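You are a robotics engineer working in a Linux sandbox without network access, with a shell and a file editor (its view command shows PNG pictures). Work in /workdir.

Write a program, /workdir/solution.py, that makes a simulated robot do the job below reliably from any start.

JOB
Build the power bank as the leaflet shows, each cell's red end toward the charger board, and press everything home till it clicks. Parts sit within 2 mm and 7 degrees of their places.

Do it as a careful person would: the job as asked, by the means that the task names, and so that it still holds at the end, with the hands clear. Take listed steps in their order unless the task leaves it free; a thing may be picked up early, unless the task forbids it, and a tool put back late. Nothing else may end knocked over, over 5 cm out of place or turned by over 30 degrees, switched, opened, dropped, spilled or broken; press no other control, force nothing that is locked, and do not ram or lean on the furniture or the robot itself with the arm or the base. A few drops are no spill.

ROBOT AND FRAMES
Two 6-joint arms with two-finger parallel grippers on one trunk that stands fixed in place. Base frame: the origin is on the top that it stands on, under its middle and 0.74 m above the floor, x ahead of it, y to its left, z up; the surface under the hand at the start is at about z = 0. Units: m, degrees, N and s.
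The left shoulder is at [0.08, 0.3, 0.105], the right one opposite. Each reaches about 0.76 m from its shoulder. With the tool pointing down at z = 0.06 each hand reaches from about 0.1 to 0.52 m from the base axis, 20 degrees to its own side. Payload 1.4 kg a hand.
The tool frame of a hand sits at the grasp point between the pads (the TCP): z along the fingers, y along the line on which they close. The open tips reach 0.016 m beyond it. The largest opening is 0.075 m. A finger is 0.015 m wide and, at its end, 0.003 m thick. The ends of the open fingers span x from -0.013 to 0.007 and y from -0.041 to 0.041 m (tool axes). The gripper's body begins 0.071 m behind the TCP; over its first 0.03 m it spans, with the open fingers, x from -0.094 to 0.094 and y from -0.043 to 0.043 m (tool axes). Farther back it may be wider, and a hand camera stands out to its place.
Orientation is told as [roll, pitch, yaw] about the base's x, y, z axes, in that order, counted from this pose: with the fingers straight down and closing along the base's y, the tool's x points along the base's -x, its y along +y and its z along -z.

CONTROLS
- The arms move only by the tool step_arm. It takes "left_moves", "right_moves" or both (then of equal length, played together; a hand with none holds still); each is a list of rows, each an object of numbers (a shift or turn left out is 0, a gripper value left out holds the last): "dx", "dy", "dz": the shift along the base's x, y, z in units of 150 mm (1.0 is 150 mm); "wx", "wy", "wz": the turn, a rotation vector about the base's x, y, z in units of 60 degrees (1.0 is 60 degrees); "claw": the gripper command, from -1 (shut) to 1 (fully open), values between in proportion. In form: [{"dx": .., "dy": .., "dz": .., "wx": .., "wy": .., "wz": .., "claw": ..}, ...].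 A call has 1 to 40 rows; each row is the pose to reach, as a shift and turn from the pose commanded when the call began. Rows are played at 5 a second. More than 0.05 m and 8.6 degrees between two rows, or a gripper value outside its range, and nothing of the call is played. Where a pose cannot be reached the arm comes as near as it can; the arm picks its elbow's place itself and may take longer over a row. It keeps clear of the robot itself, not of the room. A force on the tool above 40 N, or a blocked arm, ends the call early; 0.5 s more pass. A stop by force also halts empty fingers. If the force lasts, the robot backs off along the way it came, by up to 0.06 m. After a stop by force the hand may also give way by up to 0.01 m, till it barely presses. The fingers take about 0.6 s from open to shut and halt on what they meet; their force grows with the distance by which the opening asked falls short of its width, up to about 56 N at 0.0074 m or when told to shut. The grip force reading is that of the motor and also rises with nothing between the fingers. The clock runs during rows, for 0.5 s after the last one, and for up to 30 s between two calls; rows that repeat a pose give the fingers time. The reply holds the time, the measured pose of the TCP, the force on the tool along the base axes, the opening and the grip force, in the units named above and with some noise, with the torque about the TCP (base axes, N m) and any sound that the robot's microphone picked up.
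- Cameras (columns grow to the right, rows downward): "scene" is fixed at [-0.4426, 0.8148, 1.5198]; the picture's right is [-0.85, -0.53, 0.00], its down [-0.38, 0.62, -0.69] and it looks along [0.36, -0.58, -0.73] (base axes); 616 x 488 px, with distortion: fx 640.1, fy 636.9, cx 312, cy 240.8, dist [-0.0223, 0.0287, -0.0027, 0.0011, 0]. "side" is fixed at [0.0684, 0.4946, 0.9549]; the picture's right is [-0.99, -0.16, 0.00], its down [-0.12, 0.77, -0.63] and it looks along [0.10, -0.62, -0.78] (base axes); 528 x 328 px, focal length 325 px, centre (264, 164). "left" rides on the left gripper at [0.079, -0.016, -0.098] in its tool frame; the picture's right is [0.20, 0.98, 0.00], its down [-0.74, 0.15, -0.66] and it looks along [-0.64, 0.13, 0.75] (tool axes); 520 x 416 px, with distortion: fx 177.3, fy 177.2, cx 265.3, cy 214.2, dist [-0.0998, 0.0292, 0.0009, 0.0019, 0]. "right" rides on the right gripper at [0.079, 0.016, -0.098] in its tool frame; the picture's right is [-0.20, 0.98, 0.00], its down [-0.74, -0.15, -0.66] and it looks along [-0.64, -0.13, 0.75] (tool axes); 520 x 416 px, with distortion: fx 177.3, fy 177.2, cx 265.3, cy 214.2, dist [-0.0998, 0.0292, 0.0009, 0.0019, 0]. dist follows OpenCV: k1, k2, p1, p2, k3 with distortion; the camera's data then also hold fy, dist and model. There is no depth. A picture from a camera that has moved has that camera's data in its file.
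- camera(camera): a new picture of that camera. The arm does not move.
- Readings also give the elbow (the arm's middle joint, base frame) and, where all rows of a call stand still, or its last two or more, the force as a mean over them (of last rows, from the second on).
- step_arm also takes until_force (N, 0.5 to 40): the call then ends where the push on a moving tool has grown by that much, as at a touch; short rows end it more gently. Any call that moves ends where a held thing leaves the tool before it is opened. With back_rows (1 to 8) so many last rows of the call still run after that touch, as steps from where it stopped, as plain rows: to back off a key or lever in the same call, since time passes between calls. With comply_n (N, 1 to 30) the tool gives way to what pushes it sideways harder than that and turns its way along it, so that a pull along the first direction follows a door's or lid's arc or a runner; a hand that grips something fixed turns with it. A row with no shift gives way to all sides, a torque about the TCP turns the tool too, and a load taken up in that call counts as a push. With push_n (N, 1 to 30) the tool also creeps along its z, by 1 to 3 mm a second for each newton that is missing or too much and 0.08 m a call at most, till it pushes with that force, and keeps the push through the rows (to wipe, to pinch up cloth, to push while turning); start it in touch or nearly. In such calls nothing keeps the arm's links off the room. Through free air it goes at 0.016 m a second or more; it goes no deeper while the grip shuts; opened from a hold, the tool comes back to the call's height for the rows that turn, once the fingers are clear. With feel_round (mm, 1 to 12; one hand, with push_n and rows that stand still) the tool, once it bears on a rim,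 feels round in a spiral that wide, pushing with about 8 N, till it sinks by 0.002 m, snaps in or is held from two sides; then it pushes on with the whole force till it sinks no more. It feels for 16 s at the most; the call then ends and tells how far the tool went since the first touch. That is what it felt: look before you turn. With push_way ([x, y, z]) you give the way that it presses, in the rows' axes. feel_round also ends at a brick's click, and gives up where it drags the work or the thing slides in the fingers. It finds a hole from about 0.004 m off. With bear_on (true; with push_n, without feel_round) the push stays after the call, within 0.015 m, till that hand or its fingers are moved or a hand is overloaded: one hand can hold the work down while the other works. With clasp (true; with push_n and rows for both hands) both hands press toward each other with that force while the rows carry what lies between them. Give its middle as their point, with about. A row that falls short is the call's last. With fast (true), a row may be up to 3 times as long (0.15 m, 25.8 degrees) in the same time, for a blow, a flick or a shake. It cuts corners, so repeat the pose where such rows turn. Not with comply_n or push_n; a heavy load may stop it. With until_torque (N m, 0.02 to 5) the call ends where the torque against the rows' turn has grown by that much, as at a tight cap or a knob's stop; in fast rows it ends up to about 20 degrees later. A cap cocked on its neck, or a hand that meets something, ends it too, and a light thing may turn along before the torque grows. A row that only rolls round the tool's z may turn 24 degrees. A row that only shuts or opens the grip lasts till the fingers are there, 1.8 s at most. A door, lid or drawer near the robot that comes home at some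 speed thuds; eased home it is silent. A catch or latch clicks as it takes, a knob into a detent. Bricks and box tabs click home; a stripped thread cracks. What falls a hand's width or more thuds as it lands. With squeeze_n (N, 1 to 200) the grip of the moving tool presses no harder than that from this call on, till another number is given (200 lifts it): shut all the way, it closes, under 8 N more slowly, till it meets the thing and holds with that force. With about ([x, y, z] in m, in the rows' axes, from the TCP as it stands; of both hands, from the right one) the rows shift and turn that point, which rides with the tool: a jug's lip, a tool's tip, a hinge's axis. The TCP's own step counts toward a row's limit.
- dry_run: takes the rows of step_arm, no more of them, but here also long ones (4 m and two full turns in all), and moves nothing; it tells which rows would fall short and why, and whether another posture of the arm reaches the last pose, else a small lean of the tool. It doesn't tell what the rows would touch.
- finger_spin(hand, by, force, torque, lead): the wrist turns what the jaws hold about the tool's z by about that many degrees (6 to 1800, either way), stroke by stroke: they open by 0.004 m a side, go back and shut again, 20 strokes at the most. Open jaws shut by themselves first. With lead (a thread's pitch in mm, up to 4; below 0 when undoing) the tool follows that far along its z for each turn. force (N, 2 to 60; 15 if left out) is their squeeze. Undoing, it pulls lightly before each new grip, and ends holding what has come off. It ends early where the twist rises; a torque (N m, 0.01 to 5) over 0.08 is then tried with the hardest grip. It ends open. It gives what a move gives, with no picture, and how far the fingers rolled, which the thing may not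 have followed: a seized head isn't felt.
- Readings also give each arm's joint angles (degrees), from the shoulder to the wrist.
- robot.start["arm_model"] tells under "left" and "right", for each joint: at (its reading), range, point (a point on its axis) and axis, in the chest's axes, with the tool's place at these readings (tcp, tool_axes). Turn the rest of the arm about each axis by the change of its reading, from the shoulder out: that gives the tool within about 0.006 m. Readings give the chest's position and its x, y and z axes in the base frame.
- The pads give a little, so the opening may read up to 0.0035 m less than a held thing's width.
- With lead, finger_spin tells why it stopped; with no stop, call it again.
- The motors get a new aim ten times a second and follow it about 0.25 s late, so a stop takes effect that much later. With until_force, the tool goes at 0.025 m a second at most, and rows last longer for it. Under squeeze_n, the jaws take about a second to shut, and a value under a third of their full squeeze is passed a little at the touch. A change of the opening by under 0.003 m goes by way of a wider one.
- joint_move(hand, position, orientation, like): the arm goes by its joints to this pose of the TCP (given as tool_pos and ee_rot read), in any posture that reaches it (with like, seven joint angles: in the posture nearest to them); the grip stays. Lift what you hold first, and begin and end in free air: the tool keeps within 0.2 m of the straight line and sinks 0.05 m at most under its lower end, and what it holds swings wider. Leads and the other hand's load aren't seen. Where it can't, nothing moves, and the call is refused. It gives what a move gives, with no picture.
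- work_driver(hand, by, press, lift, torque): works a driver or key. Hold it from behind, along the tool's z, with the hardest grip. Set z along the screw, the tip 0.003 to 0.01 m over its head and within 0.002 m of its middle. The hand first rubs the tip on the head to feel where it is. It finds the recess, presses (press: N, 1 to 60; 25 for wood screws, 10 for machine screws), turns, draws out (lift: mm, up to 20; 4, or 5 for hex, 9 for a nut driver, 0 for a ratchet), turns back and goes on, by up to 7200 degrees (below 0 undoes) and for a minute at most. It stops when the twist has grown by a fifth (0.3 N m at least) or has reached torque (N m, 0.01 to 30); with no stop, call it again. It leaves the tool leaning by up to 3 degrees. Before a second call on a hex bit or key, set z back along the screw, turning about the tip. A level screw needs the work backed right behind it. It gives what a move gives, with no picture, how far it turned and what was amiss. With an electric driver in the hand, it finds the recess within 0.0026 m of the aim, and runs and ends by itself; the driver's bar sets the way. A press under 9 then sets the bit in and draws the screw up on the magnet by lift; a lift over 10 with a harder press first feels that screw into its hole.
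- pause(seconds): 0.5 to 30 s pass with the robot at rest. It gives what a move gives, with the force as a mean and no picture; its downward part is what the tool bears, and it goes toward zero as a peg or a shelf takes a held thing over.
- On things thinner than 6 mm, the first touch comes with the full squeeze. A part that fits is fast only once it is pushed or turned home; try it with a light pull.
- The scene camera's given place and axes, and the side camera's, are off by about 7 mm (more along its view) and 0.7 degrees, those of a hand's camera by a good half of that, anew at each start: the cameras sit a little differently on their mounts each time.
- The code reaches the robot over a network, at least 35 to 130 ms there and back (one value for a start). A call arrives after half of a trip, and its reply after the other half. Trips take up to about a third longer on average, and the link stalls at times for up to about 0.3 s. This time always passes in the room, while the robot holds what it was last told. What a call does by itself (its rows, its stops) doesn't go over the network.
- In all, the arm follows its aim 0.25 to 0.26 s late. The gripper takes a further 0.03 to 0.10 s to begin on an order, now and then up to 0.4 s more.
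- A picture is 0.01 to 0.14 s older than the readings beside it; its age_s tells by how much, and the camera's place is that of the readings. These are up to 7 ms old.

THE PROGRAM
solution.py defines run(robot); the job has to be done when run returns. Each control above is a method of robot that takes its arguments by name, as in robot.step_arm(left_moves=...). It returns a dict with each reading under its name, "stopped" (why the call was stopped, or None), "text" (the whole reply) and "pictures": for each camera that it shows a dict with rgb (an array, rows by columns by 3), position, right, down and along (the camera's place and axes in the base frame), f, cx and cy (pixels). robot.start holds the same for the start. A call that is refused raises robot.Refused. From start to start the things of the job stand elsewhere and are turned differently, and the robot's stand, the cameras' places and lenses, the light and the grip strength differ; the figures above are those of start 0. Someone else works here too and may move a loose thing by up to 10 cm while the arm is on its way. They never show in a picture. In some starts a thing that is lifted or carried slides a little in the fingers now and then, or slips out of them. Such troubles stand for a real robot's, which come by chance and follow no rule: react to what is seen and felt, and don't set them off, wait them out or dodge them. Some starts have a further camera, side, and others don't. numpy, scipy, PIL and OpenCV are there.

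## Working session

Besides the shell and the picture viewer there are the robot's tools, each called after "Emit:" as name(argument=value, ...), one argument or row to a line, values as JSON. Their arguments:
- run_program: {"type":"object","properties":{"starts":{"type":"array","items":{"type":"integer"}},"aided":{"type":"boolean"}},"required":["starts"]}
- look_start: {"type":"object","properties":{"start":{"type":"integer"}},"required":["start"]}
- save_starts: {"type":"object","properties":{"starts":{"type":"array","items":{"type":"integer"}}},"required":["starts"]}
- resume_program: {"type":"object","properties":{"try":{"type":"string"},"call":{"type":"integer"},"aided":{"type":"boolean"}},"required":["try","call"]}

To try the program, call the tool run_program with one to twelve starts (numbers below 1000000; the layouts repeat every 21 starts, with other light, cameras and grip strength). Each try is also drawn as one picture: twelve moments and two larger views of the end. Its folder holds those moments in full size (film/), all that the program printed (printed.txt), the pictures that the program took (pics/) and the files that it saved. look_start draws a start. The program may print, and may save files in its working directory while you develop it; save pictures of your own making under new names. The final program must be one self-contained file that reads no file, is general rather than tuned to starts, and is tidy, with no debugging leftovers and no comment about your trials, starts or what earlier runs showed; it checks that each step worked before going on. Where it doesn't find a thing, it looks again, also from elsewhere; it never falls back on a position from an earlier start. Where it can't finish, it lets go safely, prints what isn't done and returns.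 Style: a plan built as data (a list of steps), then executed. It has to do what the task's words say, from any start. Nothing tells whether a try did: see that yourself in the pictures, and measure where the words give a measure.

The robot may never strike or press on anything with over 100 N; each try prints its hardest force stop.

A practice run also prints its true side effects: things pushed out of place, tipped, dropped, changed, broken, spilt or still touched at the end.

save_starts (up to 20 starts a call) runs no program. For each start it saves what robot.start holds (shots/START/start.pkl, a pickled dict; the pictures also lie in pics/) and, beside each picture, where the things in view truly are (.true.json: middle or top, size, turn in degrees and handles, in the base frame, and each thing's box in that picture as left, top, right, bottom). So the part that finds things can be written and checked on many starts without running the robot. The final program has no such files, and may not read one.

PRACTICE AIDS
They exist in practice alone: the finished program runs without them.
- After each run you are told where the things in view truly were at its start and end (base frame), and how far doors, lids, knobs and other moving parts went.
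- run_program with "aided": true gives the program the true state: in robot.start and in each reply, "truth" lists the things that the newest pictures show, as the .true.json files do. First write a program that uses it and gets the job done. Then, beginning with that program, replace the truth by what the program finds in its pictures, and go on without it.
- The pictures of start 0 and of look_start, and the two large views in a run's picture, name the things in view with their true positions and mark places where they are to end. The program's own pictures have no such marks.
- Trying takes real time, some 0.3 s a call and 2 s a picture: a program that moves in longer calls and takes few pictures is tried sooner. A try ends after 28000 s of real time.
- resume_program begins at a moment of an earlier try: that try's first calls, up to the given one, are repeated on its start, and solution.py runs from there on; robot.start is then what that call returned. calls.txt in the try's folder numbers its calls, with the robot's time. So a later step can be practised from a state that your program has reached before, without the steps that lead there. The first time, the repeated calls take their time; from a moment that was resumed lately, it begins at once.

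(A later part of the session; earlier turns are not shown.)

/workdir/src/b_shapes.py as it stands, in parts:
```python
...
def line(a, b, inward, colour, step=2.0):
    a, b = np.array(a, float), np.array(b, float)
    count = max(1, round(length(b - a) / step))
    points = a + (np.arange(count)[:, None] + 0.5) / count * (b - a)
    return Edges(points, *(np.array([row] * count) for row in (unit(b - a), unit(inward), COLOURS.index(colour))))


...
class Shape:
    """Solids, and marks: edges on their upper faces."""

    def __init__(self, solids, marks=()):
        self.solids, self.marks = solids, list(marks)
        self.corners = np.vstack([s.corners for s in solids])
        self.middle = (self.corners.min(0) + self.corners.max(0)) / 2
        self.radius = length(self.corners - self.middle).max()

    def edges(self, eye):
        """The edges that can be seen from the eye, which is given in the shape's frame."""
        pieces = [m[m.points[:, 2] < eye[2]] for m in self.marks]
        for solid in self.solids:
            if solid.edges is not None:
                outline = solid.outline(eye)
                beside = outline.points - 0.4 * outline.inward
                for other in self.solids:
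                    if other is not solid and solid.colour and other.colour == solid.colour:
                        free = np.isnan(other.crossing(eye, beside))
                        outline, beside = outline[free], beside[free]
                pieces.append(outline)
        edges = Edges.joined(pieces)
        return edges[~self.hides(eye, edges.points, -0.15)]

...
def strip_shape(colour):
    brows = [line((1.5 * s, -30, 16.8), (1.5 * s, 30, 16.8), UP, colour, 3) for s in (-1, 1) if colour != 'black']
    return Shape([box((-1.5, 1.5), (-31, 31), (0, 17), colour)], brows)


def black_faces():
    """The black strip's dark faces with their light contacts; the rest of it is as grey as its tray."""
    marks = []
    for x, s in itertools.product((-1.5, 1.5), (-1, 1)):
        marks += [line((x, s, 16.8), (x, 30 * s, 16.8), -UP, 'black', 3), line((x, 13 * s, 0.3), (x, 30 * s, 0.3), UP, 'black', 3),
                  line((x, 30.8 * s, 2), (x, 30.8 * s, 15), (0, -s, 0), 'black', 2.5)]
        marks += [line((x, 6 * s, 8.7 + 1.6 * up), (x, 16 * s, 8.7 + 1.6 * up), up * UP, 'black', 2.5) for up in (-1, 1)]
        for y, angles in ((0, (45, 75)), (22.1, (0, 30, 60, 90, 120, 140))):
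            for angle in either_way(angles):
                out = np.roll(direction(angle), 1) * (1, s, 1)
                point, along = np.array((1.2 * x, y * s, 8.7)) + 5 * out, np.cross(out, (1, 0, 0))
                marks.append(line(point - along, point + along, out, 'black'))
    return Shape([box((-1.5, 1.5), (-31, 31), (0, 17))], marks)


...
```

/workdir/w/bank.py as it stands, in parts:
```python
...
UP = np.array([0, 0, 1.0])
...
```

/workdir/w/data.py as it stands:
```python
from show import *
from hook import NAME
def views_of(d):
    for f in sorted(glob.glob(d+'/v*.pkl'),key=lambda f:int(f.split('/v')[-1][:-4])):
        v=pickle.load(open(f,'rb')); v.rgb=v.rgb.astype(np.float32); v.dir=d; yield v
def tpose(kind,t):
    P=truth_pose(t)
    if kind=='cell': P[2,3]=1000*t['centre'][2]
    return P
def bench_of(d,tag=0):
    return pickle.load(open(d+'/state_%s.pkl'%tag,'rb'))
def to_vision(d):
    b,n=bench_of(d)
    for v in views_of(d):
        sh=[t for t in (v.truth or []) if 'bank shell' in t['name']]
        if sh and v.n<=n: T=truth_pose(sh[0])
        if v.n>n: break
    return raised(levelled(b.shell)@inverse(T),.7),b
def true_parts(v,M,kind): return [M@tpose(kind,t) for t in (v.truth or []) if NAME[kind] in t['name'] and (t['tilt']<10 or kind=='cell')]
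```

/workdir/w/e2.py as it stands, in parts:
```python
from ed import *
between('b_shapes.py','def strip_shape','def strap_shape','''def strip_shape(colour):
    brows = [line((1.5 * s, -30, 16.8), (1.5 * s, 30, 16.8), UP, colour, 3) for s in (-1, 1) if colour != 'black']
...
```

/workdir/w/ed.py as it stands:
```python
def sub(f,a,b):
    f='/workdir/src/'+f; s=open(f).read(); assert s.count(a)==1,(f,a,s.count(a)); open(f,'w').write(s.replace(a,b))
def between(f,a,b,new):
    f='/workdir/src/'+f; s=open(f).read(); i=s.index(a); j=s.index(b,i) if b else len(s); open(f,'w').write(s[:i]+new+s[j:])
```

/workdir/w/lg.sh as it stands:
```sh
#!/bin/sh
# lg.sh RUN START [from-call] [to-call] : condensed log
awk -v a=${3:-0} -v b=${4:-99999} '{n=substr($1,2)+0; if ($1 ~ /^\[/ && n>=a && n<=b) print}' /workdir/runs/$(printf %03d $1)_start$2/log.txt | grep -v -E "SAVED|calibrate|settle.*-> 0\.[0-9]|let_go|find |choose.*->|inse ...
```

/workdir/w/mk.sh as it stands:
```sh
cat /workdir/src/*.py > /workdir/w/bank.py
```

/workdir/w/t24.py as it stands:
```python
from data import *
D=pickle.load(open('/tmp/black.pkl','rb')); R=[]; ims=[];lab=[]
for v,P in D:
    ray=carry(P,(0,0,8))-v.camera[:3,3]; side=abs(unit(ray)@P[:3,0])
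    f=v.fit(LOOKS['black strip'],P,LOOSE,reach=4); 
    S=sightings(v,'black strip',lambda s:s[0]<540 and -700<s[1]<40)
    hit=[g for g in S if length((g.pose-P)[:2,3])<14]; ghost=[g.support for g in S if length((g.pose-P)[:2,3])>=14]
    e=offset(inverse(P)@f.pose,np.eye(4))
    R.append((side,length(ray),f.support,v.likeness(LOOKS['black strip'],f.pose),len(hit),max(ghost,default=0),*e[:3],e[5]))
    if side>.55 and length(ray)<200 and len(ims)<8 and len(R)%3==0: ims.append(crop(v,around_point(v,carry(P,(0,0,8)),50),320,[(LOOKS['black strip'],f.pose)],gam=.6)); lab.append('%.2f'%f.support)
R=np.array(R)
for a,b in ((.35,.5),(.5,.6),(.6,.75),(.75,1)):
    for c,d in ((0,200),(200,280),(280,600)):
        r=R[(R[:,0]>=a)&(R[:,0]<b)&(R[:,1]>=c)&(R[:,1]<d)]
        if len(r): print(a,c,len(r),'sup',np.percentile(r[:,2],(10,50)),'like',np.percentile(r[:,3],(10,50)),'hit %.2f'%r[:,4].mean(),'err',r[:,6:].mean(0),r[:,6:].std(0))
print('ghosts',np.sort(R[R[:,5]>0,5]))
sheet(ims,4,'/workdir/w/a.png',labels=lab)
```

View /workdir/w/a.png

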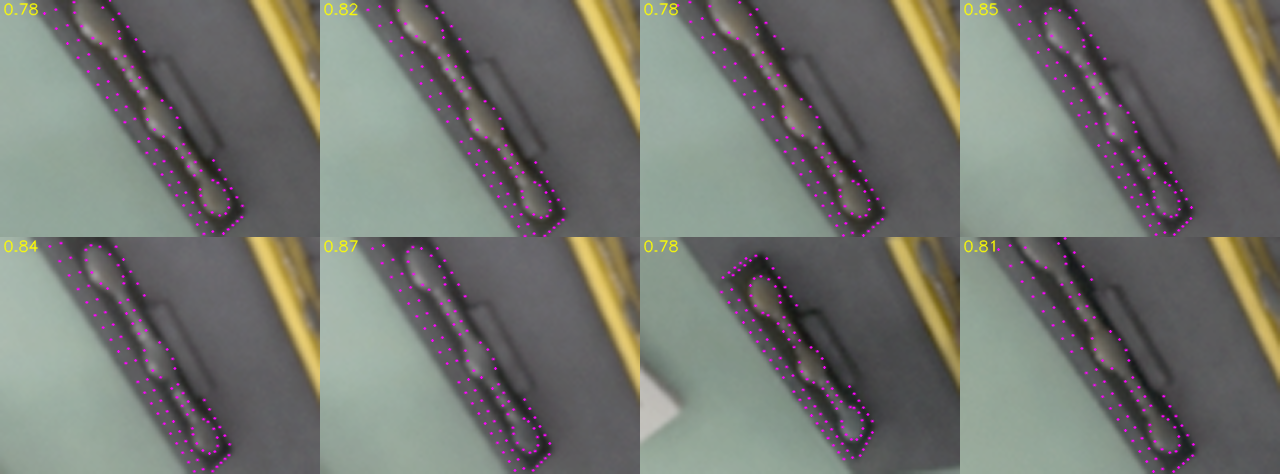

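```bash
cd /workdir; cat > w/e3.py <<'EOF'
from ed import *
sub('b_shapes.py','''"""Solids, and marks: edges on their upper faces."""

    def __init__(self, solids, marks=()):
        self.solids, self.marks = solids, list(marks)''','''"""Solids, with marks: edges on their upper faces, and on the sides that look along x."""

    def __init__(self, solids, marks=(), sides=()):
        self.solids, self.marks, self.sides = solids, list(marks), list(sides)''')
sub('b_shapes.py','''        for solid in self.solids:
            if solid.edges is not None:''','''        pieces += [m[m.points[:, 0] * (eye[0] - m.points[:, 0]) > 0] for m in self.sides]
        for solid in self.solids:
            if solid.edges is not None:''')
sub('b_shapes.py',"(0, 17), colour)], brows)","(0, 17), colour)], sides=brows)")
sub('b_shapes.py',"(0, 17))], marks)","(0, 17))], sides=marks)")
sub('b_shapes.py',"line((1.5 * s, -30, 16.8), (1.5 * s, 30, 16.8), UP","line((1.5 * s, -30, 17), (1.5 * s, 30, 17), UP")
sub('b_shapes.py',"line((x, s, 16.8), (x, 30 * s, 16.8)","line((x, s, 17), (x, 30 * s, 17)")
sub('b_shapes.py',"line((x, 30.8 * s, 2), (x, 30.8 * s, 15)","line((x, 31 * s, 2), (x, 31 * s, 15)")
sub('b_shapes.py',"line((x, 13 * s, 0.3), (x, 30 * s, 0.3)","line((x, 13 * s, 0), (x, 30 * s, 0)")
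EOF
cd w; python e3.py; cd ..; sh w/mk.sh; (cd w; python t24.py); sh w/lg.sh 34 15 107 154; echo; sh w/lg.sh 34 10 151 177;  sh w/lg.sh 34 10 317 352; echo;  sh w/lg.sh 34 13 580 655
```

```text
0.35 0 26 sup [0.86 0.94] like [1. 1.] hit 0.73 err [-1.1   0.56  0.78  0.05] [0.51 0.93 1.37 0.17]
0.35 200 7 sup [0.82 0.84] like [1. 1.] hit 0.86 err [-1.62 -0.35  2.61  0.63] [1.17 2.31 2.53 0.25]
0.35 280 7 sup [0.85 0.88] like [0.94 0.99] hit 0.86 err [0.11 1.84 0.12 0.76] [0.72 2.54 0.85 0.32]
0.5 0 9 sup [0.95 0.98] like [1. 1.] hit 1.00 err [ 0.75  0.09  1.51 -0.06] [1.34 1.17 0.4  0.3 ]
0.5 200 7 sup [0.86 0.94] like [0.98 1.  ] hit 0.86 err [-0.48  0.71  1.16  0.04] [0.82 1.75 1.15 0.25]
0.5 280 13 sup [0.89 0.92] like [0.95 0.99] hit 0.85 err [-0.09 -1.65  2.19  0.18] [1.01 0.99 0.48 0.25]
0.6 0 26 sup [0.94 0.97] like [1. 1.] hit 1.00 err [ 0.64 -0.41  1.17 -0.2 ] [1.14 1.   0.48 0.24]
0.6 200 18 sup [0.83 0.92] like [0.98 1.  ] hit 0.94 err [-0.   -0.01  1.92 -0.1 ] [1.67 1.42 0.83 0.37]
0.6 280 23 sup [0.93 0.95] like [0.92 0.99] hit 0.74 err [-0.23 -0.52  2.07  0.36] [1.05 1.07 0.58 0.22]
0.75 200 6 sup [0.62 0.89] like [0.99 1.  ] hit 1.00 err [-1.14  0.44  2.67 -2.48] [1.1  0.94 0.29 3.92]
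0.75 280 16 sup [0.97 0.97] like [0.92 0.99] hit 0.75 err [ 0.95  0.46  0.96 -0.06] [2.21 1.45 1.01 0.45]
ghosts [0.6  0.61 0.61 0.62 0.62 0.63 0.7  0.77 0.81]
107 inspect charger board v107 s0.90 EST (-73.8,-0.5,12.9) y0 t3 TRUE (-74.0,0.3,13.0) y0 t0 foot8
107 STATE charger board
110 sight_loose v110 Fit(P(470.1,-49.2,-4.2 h-7.0 t0.1) s1.00 v1.00) 
113 sight_loose v113 Fit(P(472.0,-59.2,-4.3 h-4.6 t0.1) s1.00 v1.00) 
113 locate Fit(P(467.4,-54.9,5.3 h-5.7 t0.0) s0.00 v0.00) 
113 approach button cap Pick(P(0.6,0.0,8.1 h180.0 t12.0) y0 w8 o20 c2.5) P(0.0,0.0,0.0 h120.0 t0.0)) 
117 close_in Fit(P(466.6,-54.8,4.8 h-6.4 t0.1) s1.00 v1.00)
119 grip 0 15 6.5
123 sight_held v123 s1.00 v0.42) held P(2.3,0.8,9.9 h-180.0 t11.5) EST (-67.1,-9.6,47.0) y119 t1 TRUE (-67.1,-5.8,45.0) y-146 t2 foot37
125 sight_held v125 s1.00 v0.42) held P(2.2,0.8,9.9 h-180.0 t11.3) EST (-67.6,-12.3,29.3) y120 t0 TRUE (-69.2,-9.8,26.0) y-144 t2 foot18
128 sight_held v128 s1.00 v0.42) held P(2.1,0.9,9.8 h-180.0 t11.2) EST (-68.8,-10.0,29.3) y120 t0 TRUE (-70.1,-7.8,26.0) y-144 t2 foot19
131 sight_held v131 s1.00 v0.47) held P(2.1,0.9,9.8 h-180.0 t11.1) EST (-68.1,-10.8,29.0) y120 t0 TRUE (-69.1,-7.8,27.0) y-144 t1 foot19
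133 sight_held v133 s1.00 v0.47) held P(2.0,0.9,9.9 h-180.0 t10.9) EST (-68.2,-11.7,29.5) y120 t0 TRUE (-69.2,-8.8,27.0) y-144 t1 foot19
135 glide P(273.3,-139.3,22.9 h-149.0 t11.0) pace=4 shake=0.60 err [ 1.39 0.46 6.1] F [-0.1 0.1 4.3]
136 lower -> True 
137 grip 11 10.4
139 inspect button cap v139 s0.42 EST (-67.9,-11.0,19.6) y0 t2 TRUE (-70.0,2.4,13.0) y179 t90 foot8
151 push 15 err [ 2.03 -2.47 -10.5] F [ 0.9 -0.4 4.8]
153 press button cap (0 0 15) -> False 
154 inspect button cap v154 s0.50 EST (-69.3,-12.4,20.8) y-1 t12 TRUE (-70.0,2.4,13.0) y179 t90 foot8
154 STATE button cap

151 inspect button cap v151 s1.00 EST (-68.3,-11.0,20.1) y0 t1 TRUE (-68.2,-10.6,20.0) y-2 t0 foot13
151 STATE button cap
154 sight_loose v154 None 
157 sight_loose v157 Fit(P(128.7,-279.8,1.1 h-155.6 t0.3) s0.97 v1.00) 
160 sight_loose v160 None 
160 locate None 
166 sight_loose v166 Fit(P(128.4,-279.2,-0.2 h-156.1 t0.5) s1.00 v1.00) 
169 sight_loose v169 Fit(P(128.2,-279.7,0.4 h-155.7 t0.5) s0.98 v1.00) 
169 locate Fit(P(128.5,-279.6,0.7 h-155.9 t0.2) s0.00 v0.00) 
169 approach display Pick(P(0.9,2.1,9.3 h-68.0 t25.9) y90 w14 o30 c16.4) P(0.0,0.0,0.0 h-0.0 t0.0)) 
173 close_in Fit(P(128.7,-279.1,0.7 h-155.9 t0.2) s1.00 v1.00)
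175 grip 0 15 0.0
176 grip 30.40 30.1
176 pick_up display@P(128.7,-279.1,0.7 h-155.9 t0.2) Pick(P(0.9,2.1,9.3 h-68.0 t25.9) y90 w14 o30 c16.4) TROUBLE the grip on the display failed
176 STEP FAILED display the grip on the display failed
177 STATE display
317 inspect middle cell v317 s0.96 EST (-20.3,-0.9,12.7) y-0 t4 TRUE (-21.2,0.4,13.0) y0 t0 foot4
317 STATE middle cell
339 sight_loose v339 Fit(P(172.0,-411.8,8.7 h60.5 t2.6) s0.96 v1.00) 
342 sight_loose v342 Fit(P(172.2,-412.1,9.4 h59.6 t1.6) s0.95 v1.00) 
342 locate Fit(P(172.1,-411.8,9.6 h60.1 t0.1) s0.00 v0.00) 
342 approach right cell Pick(P(-0.0,0.0,-3.0 h-0.0 t0.0) y180 w18 o30 c1.4) P(0.0,0.0,0.0 h-0.0 t0.0)) 
346 close_in Fit(P(172.3,-411.5,9.3 h60.2 t0.1) s0.89 v1.00)
348 grip 0 15 17.5
352 align right cell P(0.0,0.0,0.0 h-0.0 t0.0) TROUBLE there is no clear way
352 STEP FAILED right cell there is no clear way
352 still holding

580 inspect middle cell v580 s0.89 EST (50.0,-0.8,12.6) y-1 t3 TRUE (49.0,0.0,13.0) y0 t2 foot4
580 STATE middle cell
583 sight_loose v583 Fit(P(360.5,-699.9,2.9 h99.2 t2.5) s0.89 v0.92) 
586 sight_loose v586 Fit(P(352.8,-700.3,4.0 h97.1 t2.2) s0.89 v1.00) 
586 locate Fit(P(355.6,-696.6,9.8 h97.7 t0.0) s0.00 v0.00) 
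586 approach right cell Pick(P(14.8,0.0,-2.7 h-0.0 t24.0) y180 w18 o30 c6.0) None) 
592 close_in Fit(P(355.8,-695.6,9.4 h97.8 t0.1) s0.73 v1.00)
594 grip 0 15 16.9
598 sight_held v598 s0.81 v0.49) held P(-14.1,-0.2,4.7 h-0.1 t24.1) EST (221.1,-292.9,51.9) y75 t1 TRUE (218.0,-293.0,51.0) y75 t1 foot41
600 grip 28 28.1
601 put_down right cell 
620 sight_loose v620 Fit(P(-7.6,-540.3,9.1 h-15.6 t0.5) s0.97 v1.00) 
623 sight_loose v623 Fit(P(-7.2,-538.8,8.2 h-15.6 t0.8) s0.96 v1.00) 
623 locate Fit(P(-7.6,-539.5,9.8 h-15.7 t0.0) s0.00 v0.00) 
623 approach right cell Pick(P(0.0,0.0,-3.0 h180.0 t0.0) y0 w18 o30 c1.5) P(0.0,0.0,0.0 h0.0 t0.0)) 
627 close_in Fit(P(-7.7,-539.4,9.5 h-15.9 t0.1) s0.94 v1.00)
629 grip 0 15 17.3
633 sight_held v633 s0.82 v0.63) held P(0.9,-0.2,-3.3 h179.6 t0.4) EST (49.7,-21.4,50.5) y1 t1 TRUE (47.0,-22.0,52.0) y0 t0 foot43
635 sight_held v635 s0.72 v0.63) held P(0.9,-0.2,-3.3 h179.5 t0.7) EST (48.8,-22.0,36.3) y-0 t0 TRUE (47.0,-22.0,37.0) y-1 t1 foot28
638 sight_held v638 s0.72 v0.64) held P(0.9,-0.2,-3.3 h179.5 t0.6) EST (49.3,-22.4,36.4) y-0 t0 TRUE (47.0,-23.0,37.0) y-1 t1 foot28
641 sight_held v641 s0.68 v0.63) held P(0.8,-0.2,-3.3 h179.5 t0.5) EST (48.3,-22.5,37.0) y-0 t0 TRUE (46.0,-22.0,38.0) y-1 t1 foot28
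642 lower -> True 
643 grip 22.00 22.4
645 inspect right cell v645 s0.64 EST (49.5,-23.3,12.7) y0 t5 TRUE (46.0,-23.0,21.0) y-1 t16 foot3
647 glide P(266.4,-375.2,24.1 h89.2 t0.4) pace=4 err [ 2.44 -0.19 8.66] F [-0.5 -1.1 7.3]
648 push 4 err [ 2.56 -0.61 8.38] F [-0.7 -1.3 8.9]
649 push 8 err [ 2.04 -0.83 7.88] F [-0.3 0.2 13.7]
650 push 12 err [ 1.56 -0.96 7.59] F [-1. -1.3 17. ]
651 push 16 err [ 1.75 -0.75 7.19] F [-1. -1.5 19.7]
652 push 20 err [ 1.22 -1.36 6.78] F [-0.3 -1.3 22.8]
653 !! stopped in row 2 (right hand): the force on the tool passed its limit at 40 N (the readings are from after the stop); the commanded pose is now the measured one ['
653 push 24 TROUBLE stopped in row 2 (right hand): the force on the tool passed its limit at 40 N (the readings are from after the stop); the commanded pose is now the me
653 press right cell (0 0 9) TROUBLE stopped in row 2 (right hand): the force on the tool passed its limit at 40 N (the readings are from after the stop); the commanded p
653 STEP FAILED right cell stopped in row 2 (right hand): the force on the tool passed its limit at 40 N (the readings are from after the stop); the commanded pose is now
654 STATE right cell
654 locate cell@P(488.2,-650.7,8.2 h88.7 t0.4) P(488.9,-651.3,5.3 h88.7 t16.7) 22.40 TROUBLE the cell cannot be looked at
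654 approach left cell TROUBLE the cell cannot be looked at
654 STEP FAILED left cell the cell cannot be looked at
655 STATE left cell
```

```bash
cd /workdir; ls; wc -l src/*.py w/*.py | tail -60
```

```text
pics
runs
shots
solution.py
src
start0
w
   256 src/c_vision.py
   204 src/d_arm.py
   102 src/e_kit.py
   112 src/f_room.py
   121 src/g_grips.py
   256 src/h_bench.py
   260 src/i_work.py
    23 src/j_plan.py
    77 w/ba.py
    26 w/ba_board.py
    27 w/ba_fing.py
    58 w/ba_fing2.py
    33 w/ba_shell.py
  1697 w/bank.py
   106 w/base.py
    14 w/cmp.py
    19 w/data.py
    48 w/dev.py
    92 w/e1.py
    36 w/e2.py
    18 w/e3.py
     4 w/ed.py
    19 w/fit_shell.py
   119 w/hook.py
    40 w/jfit.py
    26 w/kcal.py
    15 w/lay.py
    15 w/o1.py
     6 w/o2.py
    11 w/o3.py
    28 w/plantest.py
    28 w/shapefit.py
    29 w/show.py
     5 w/t1.py
    13 w/t10.py
     8 w/t11.py
    21 w/t12.py
    19 w/t13.py
     9 w/t14.py
     9 w/t15.py
    16 w/t16.py
    14 w/t17.py
    17 w/t18.py
    15 w/t19.py
    22 w/t2.py
    31 w/t20.py
     8 w/t21.py
     7 w/t22.py
    14 w/t23.py
    17 w/t24.py
    13 w/t3.py
    38 w/t4.py
    16 w/t5.py
     9 w/t6.py
    17 w/t7.py
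    10 w/t8.py
    20 w/t9.py
    11 w/util.py
    94 w/vis0.py
  4761 total
```

```bash
cd /workdir; cat src/a_geom.py src/b_shapes.py
```

```text
"""Builds the power bank with the right arm, guided by its hand camera.

Lengths are in mm and angles in degrees. A pose is a 4 x 4 matrix. The hand's frame is the
tool's, moved out to the middle between the fingertips. A part's frame lies in the middle of
its underside and has the shell's axes once the part is seated; the shell's x runs from the
board to the far end.
"""
import contextlib
import functools
import itertools
from dataclasses import dataclass, field

import cv2
import numpy as np
from scipy.spatial import ConvexHull
from scipy.spatial.transform import Rotation


class Trouble(Exception):
    """An attempt did not come off; the step may be tried again."""


class Unreachable(Trouble):
    """The arm cannot get to a pose; it has not moved."""


# ---------------------------------------------------------------- poses

def frame(origin=(0, 0, 0), turn=(0, 0, 0)):
    """The pose with this origin and this rotation vector."""
    pose = np.eye(4)
    pose[:3, :3] = cv2.Rodrigues(np.radians(np.array(turn, float)))[0]
    pose[:3, 3] = origin
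    return pose


def from_axes(origin, x, y, z):
    u, _, v = np.linalg.svd(np.array([x, y, z], float).T)
    pose = frame(origin)
    pose[:3, :3] = u @ v
    return pose


def inverse(pose):
    out = np.eye(4)
    out[:3, :3] = pose[:3, :3].T
    out[:3, 3] = -pose[:3, :3].T @ pose[:3, 3]
    return out


def carry(pose, points):
    return np.asarray(points, float) @ pose[:3, :3].T + pose[:3, 3]


def nudged(pose, step):
    """The pose shifted by step[:3] and turned about its own origin by step[3:], in outer axes."""
    out = frame(turn=step[3:]) @ pose
    out[:3, 3] = pose[:3, 3] + step[:3]
    return out


def offset(pose, origin):
    """The step that takes origin to pose; undoes nudged."""
    turn = Rotation.from_matrix(pose[:3, :3] @ origin[:3, :3].T).as_rotvec(degrees=True)
    return np.r_[pose[:3, 3] - origin[:3, 3], turn]


def raised(pose, height):
    return frame((0, 0, height)) @ pose


def levelled(pose, height=0):
    return frame((*pose[:2, 3], height), (0, 0, heading(pose[:3, 0])))


def length(vectors):
    return np.linalg.norm(vectors, axis=-1)


def unit(vectors):
    vectors = np.asarray(vectors, float)
    return vectors / np.maximum(length(vectors), 1e-12)[..., None]


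def heading(vector):
    return np.degrees(np.arctan2(vector[1], vector[0]))


def direction(angle):
    return np.array([np.cos(np.radians(angle)), np.sin(np.radians(angle)), 0])


def wrapped(angle):
    return (angle + 180) % 360 - 180


def angle_between(a, b):
    return np.degrees(np.arccos(np.clip(unit(a) @ unit(b), -1, 1)))


def either_way(angles):
    return sorted({side * angle for angle in angles for side in (-1, 1)})


def spread(*deviations):
    return np.diag(np.square(deviations, dtype=float))


UP = np.array([0, 0, 1.0])
DOWN = frame(turn=(0, 180, 0))
TIP = frame((0, 0, 16))


# ---------------------------------------------------------------- shapes

# For each colour, the mix of red, green and blue that rises at an edge into it.
TINTS = {
    'white': (1, 0, 0), 'black': (-0.6, -0.8, -0.6), 'green': (-0.8, 1, -0.4),
    'red': (1, -1, 0), 'orange': (0.8, -0.2, -0.6), 'yellow': (0.5, 0.3, -0.8),
    'blue': (-0.7, -0.5, 1.1), 'cyan': (-0.3, 0.4, 0.4), 'gap': (0.7, 0, -1.1),
    'silver': (0.5, 0, 0.5), 'circuit': (-1, 1.2, -0.5), 'peg': (0.5, -1.5, 0), 'plus': (1, -1, 0),
}
COLOURS, TINT_TABLE = list(TINTS), np.array(list(TINTS.values()))


@dataclass
class Edges:
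    """Points on edges, each with the way along the edge, the way into its colour, and that colour."""
    points: np.ndarray
    along: np.ndarray
    inward: np.ndarray
    colours: np.ndarray

    def __getitem__(self, chosen):
        return Edges(*(column[chosen] for column in vars(self).values()))

    def __len__(self):
        return len(self.points)

    @staticmethod
    def joined(pieces):
        return Edges(*(np.concatenate(column) for column in zip(*(vars(p).values() for p in pieces))))


def line(a, b, inward, colour, step=2.0):
    a, b = np.array(a, float), np.array(b, float)
    count = max(1, round(length(b - a) / step))
    points = a + (np.arange(count)[:, None] + 0.5) / count * (b - a)
    return Edges(points, *(np.array([row] * count) for row in (unit(b - a), unit(inward), COLOURS.index(colour))))


def rectangle(x, y, z, colour, step=1.5):
    corners = np.array([(x[0], y[0], z), (x[1], y[0], z), (x[1], y[1], z), (x[0], y[1], z)], float)
    return [line(a + 0.1 * (b - a), b - 0.1 * (b - a), np.cross(UP, b - a), colour, step)
            for a, b in zip(corners, np.roll(corners, -1, 0))]


class Solid:
    """A convex body. Its outline serves to fit poses if it has a colour, or one to stand out against."""

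    def __init__(self, points, colour=None, against=None, step=2.0):
        hull = ConvexHull(np.array(points, float))
        self.corners, self.colour = hull.points[hull.vertices], colour
        self.planes = np.unique(hull.equations.round(5) + 0.0, axis=0)
        self.middle = self.corners.mean(0)
        self.radius = length(self.corners - self.middle).max()
        self.edges = None
        if colour or against:
            touches = np.abs(self.corners @ self.planes[:, :3].T + self.planes[:, 3]) < 0.003
            pieces, faces = [], []
            for i, j in itertools.combinations(range(len(self.corners)), 2):
                normals = self.planes[touches[i] & touches[j], :3]
                if len(normals) == 2:
                    inward = normals.sum(0) * (1 if against else -1)
                    pieces.append(line(self.corners[i], self.corners[j], inward, colour or against, step))
                    faces += [normals] * len(pieces[-1])
            self.edges, self.faces = Edges.joined(pieces), np.array(faces)

    def outline(self, eye):
        facing = np.einsum('nij,nj->ni', self.faces, eye - self.edges.points) > 0
        return self.edges[facing[:, 0] != facing[:, 1]]

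    def distance(self, points):
        return (points @ self.planes[:, :3].T + self.planes[:, 3]).max(-1)

    def crossing(self, eye, points, margin=0.0):
        """How far before each point the ray from the eye enters the body (nan: it does not)."""
        rays = points - eye
        rate = unit(rays) @ self.planes[:, :3].T
        reach = (margin - self.planes[:, 3] - self.planes[:, :3] @ eye) / np.where(rate == 0, 1e-9, rate)
        enter = np.where(rate < 0, reach, 0).max(1)
        leave = np.where(rate >= 0, reach, np.inf).min(1)
        return np.where(leave > enter, length(rays) - enter, np.nan)


def box(x, y, z, colour=None, **options):
    return Solid(list(itertools.product(x, y, z)), colour, **options)


def rod(a, b, radius, colour=None, sides=20, **options):
    a, b = np.array(a, float), np.array(b, float)
    across = np.linalg.svd((b - a)[None])[2][1:]
    ring = np.array([direction(360 * k / sides)[:2] for k in range(sides)]) @ across
    ring *= 2 * radius / (1 + np.cos(np.pi / sides))
    return Solid(np.vstack([a + ring, b + ring]), colour, **options)


def slab(x, y, z, rounding, colour, **options):
    """A plate with rounded corners that reaches x and y to either side."""
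    arc = [rounding * (direction(a)[:2] - 1) + (x, y) for a in (0, 45, 90)]
    return Solid([(u * p[0], v * p[1], h) for p in arc for u in (-1, 1) for v in (-1, 1) for h in z],
                 colour, **options)


class Shape:
    """Solids, with marks: edges on their upper faces, and on the sides that look along x."""

    def __init__(self, solids, marks=(), sides=()):
        self.solids, self.marks, self.sides = solids, list(marks), list(sides)
        self.corners = np.vstack([s.corners for s in solids])
        self.middle = (self.corners.min(0) + self.corners.max(0)) / 2
        self.radius = length(self.corners - self.middle).max()

    def edges(self, eye):
        """The edges that can be seen from the eye, which is given in the shape's frame."""
        pieces = [m[m.points[:, 2] < eye[2]] for m in self.marks]
        pieces += [m[m.points[:, 0] * (eye[0] - m.points[:, 0]) > 0] for m in self.sides]
        for solid in self.solids:
            if solid.edges is not None:
                outline = solid.outline(eye)
                beside = outline.points - 0.4 * outline.inward
                for other in self.solids:
                    if other is not solid and solid.colour and other.colour == solid.colour:
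                        free = np.isnan(other.crossing(eye, beside))
                        outline, beside = outline[free], beside[free]
                pieces.append(outline)
        edges = Edges.joined(pieces)
        return edges[~self.hides(eye, edges.points, -0.15)]

    def hides(self, eye, points, margin):
        hidden = np.zeros(len(points), bool)
        for solid in self.solids:
            hidden |= solid.crossing(eye, points, margin) > 0
        return hidden

    def distance(self, points):
        return np.min([solid.distance(points) for solid in self.solids], 0)


def finger_points(side, opening):
    """A finger's front and back corners, inside and outside, at its tip, its knee and its root."""
    levels = ((0, 7, -6.9, 0, 2.8), (-26.7, 6.9, -29, 1.3, 7.7), (-51, 7.1, -49.6, 2.5, 17.7))
    return np.array([[(x, side * (opening / 2 + y), z) for x in (front, back) for y in (inner, outer)]
                     for z, front, back, inner, outer in levels])


def finger_edges(opening):
    """The fingers' outline as the hand camera sees it, when nearly shut or fully open."""
    pieces = []
    for side in (-1, 1):
        tip, knee, root = finger_points(side, opening)
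        inner = 2 if side < 0 or opening > 55 else 0
        for a, b, start, end, inward, step in (
                (tip[1], knee[1], 0.15, 0.85, (0, -side, 0), 2), (knee[1], root[1], 0.1, 1, (0, -side, 0), 2),
                (tip[0], tip[1], 0.35, 0.65, (-1, 0, 0), 0.2), (tip[inner], root[inner], 0.1, 0.8, (0, side, 0), 3)):
            pieces.append(line(a + start * (b - a), a + end * (b - a), inward, 'black', step))
    return Edges.joined(pieces)


def finger_skin(side):
    """Points all over a finger of the shut hand, a little longer and thicker than it looks."""
    corners = finger_points(side, 0)
    corners[:, 1::2, 1] += 0.7 * side
    rings = [np.array([np.interp(depth, -corners[:, 0, 2], column) for column in corners.reshape(3, 12).T]).reshape(4, 3)
             for depth in np.r_[0:12:1.5, 12:52:3]]
    return np.vstack([np.linspace(ring[k], ring[k + 2], int(length(ring[k + 2] - ring[k]) / 2.5) + 2)
                      for ring in rings for k in (0, 1)]) + (0, 0, 1.8)


SKIN = {side: finger_skin(side) for side in (-1, 1)}
FINGERS = {side: Shape([Solid(finger_points(side, 0)[k:k + 2].reshape(-1, 3)) for k in (0, 1)])
           for side in (-1, 1)}
GRIPPER = Shape([box((-70, 8), (-62, 62), (-130, -51))])


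PLUS_SIGNS = np.array([(x, y, 3.9) for x in (-47, 23.2) for y in (-22.05, 0, 22.05)])


def shell_shape():
    solids = [box((-89, 89), (-34, 34), (0, 3.9)),
              box((-60.5, -58.5), (-32, 32), (0, 15.8))]
    marks = []
    for s in (-1, 1):
        solids += [box((-53, 81), (9.9 * s, 12.1 * s), (0, 10.7)), box((-89, 89), (32 * s, 34 * s), (0, 24)),
                   box((87 * s, 89 * s), (-34, 34), (0, 24))]
        for edge, inward in ((0, -s), (2, s)):
            marks.append(line((s * (89 - edge), -29, 24), (s * (89 - edge), 29, 24), (inward, 0, 0), 'white'))
            marks += [line((a, s * (34 - edge), 24), (b, s * (34 - edge), 24), (0, inward, 0), 'white', 2.5)
                      for a, b in ((-84, -31), (-11, 39), (59, 84))]
        marks.append(line((s - 59.5, -28, 15.8), (s - 59.5, 28, 15.8), (-s, 0, 0), 'white', 3.5))
        for middle, arm in itertools.product(PLUS_SIGNS, map(direction, range(0, 360, 90))):
            side = s * np.cross(UP, arm)
            marks.append(line(middle + 1.5 * arm + 0.6 * side, middle + 2.5 * arm + 0.6 * side, -side, 'plus'))
    return Shape(solids, marks)


def board_shape():
    sockets = [((-11.3, 2.1), (14.45, 27.3)), ((-11.3, 2.1), (-27.3, -14.45))]
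    solids = [box((-11.6, 11.6), (-30, 30), (0, 1.6), 'circuit'),
              rod((5.35, -11.35, 1.6), (5.35, -11.35, 8), 1.6, 'peg', 8, step=1.2)]
    solids += [box(x, y, (1.6, 7.3)) for x, y in sockets]
    for s in (-1, 1):
        solids += [box((7.35 * s, 8.3 * s), (-6.8, 12.8), (1.6, 3.1), 'peg'),
                   box((-7.8, 7.8), (3 + 9.3 * s, 3 + 10.3 * s), (1.6, 3.1), 'peg')]
    return Shape(solids, [edge for x, y in sockets for edge in rectangle(x, y, 7.3, 'silver', 2.5)])


def display_shape():
    bars = [rectangle((-4.55, 4.55), (y - 1.15, y + 1.15), 15.2, 'cyan') for y in (-5.45, -1.82, 1.82, 5.45)]
    return Shape([box((-7, 7), (-9, 9), (0, 15.2), 'black', step=1.2)], sum(bars, []))


def strip_shape(colour):
    brows = [line((1.5 * s, -30, 17), (1.5 * s, 30, 17), UP, colour, 3) for s in (-1, 1) if colour != 'black']
    return Shape([box((-1.5, 1.5), (-31, 31), (0, 17), colour)], sides=brows)


def black_faces():
    """The black strip's dark faces with their light contacts; the rest of it is as grey as its tray."""
    marks = []
    for x, s in itertools.product((-1.5, 1.5), (-1, 1)):
        marks += [line((x, s, 17), (x, 30 * s, 17), -UP, 'black', 3), line((x, 13 * s, 0), (x, 30 * s, 0), UP, 'black', 3),
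                  line((x, 31 * s, 2), (x, 31 * s, 15), (0, -s, 0), 'black', 2.5)]
        marks += [line((x, 6 * s, 8.7 + 1.6 * up), (x, 16 * s, 8.7 + 1.6 * up), up * UP, 'black', 2.5) for up in (-1, 1)]
        for y, angles in ((0, (45, 75)), (22.1, (0, 30, 60, 90, 120, 140))):
            for angle in either_way(angles):
                out = np.roll(direction(angle), 1) * (1, s, 1)
                point, along = np.array((1.2 * x, y * s, 8.7)) + 5 * out, np.cross(out, (1, 0, 0))
                marks.append(line(point - along, point + along, out, 'black'))
    return Shape([box((-1.5, 1.5), (-31, 31), (0, 17))], sides=marks)


def strap_shape():
    wedges = [Solid([(x, y + w * s, z) for x in (-7, 7) for s in (-1, 1) for w, z in ((1.5, 0), (4.7, 4.4))], 'orange')
              for y in (-11, 11)]
    return Shape([box((-7, 7), (-34, 34), (4.4, 6), 'orange')] + wedges)


def lid_shape():
    return Shape([slab(89, 34, (3, 5.4), 4.3, 'blue', step=3), box((-86.5, 86.5), (-31.5, 31.5), (1, 3))],
                 rectangle((-81.5, -65.7), (-6.8, 12.4), 5.4, 'gap'))


SHAPES = {
    'shell': shell_shape(), 'board': board_shape(), 'display': display_shape(),
    'strap': strap_shape(), 'lid': lid_shape(),
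    'cap': Shape([rod((0, 0, 0), (0, 0, 15), 4, 'blue')]),
    'cell': Shape([rod((-23, 0, 0), (32.2, 0, 0), 8.9, 'green'), rod((-32.2, 0, 0), (-23, 0, 0), 9, 'red')]),
    'red strip': strip_shape('red'), 'yellow strip': strip_shape('yellow'), 'black strip': strip_shape('black'),
}
LOOKS = {**SHAPES, 'black strip': black_faces()}
```

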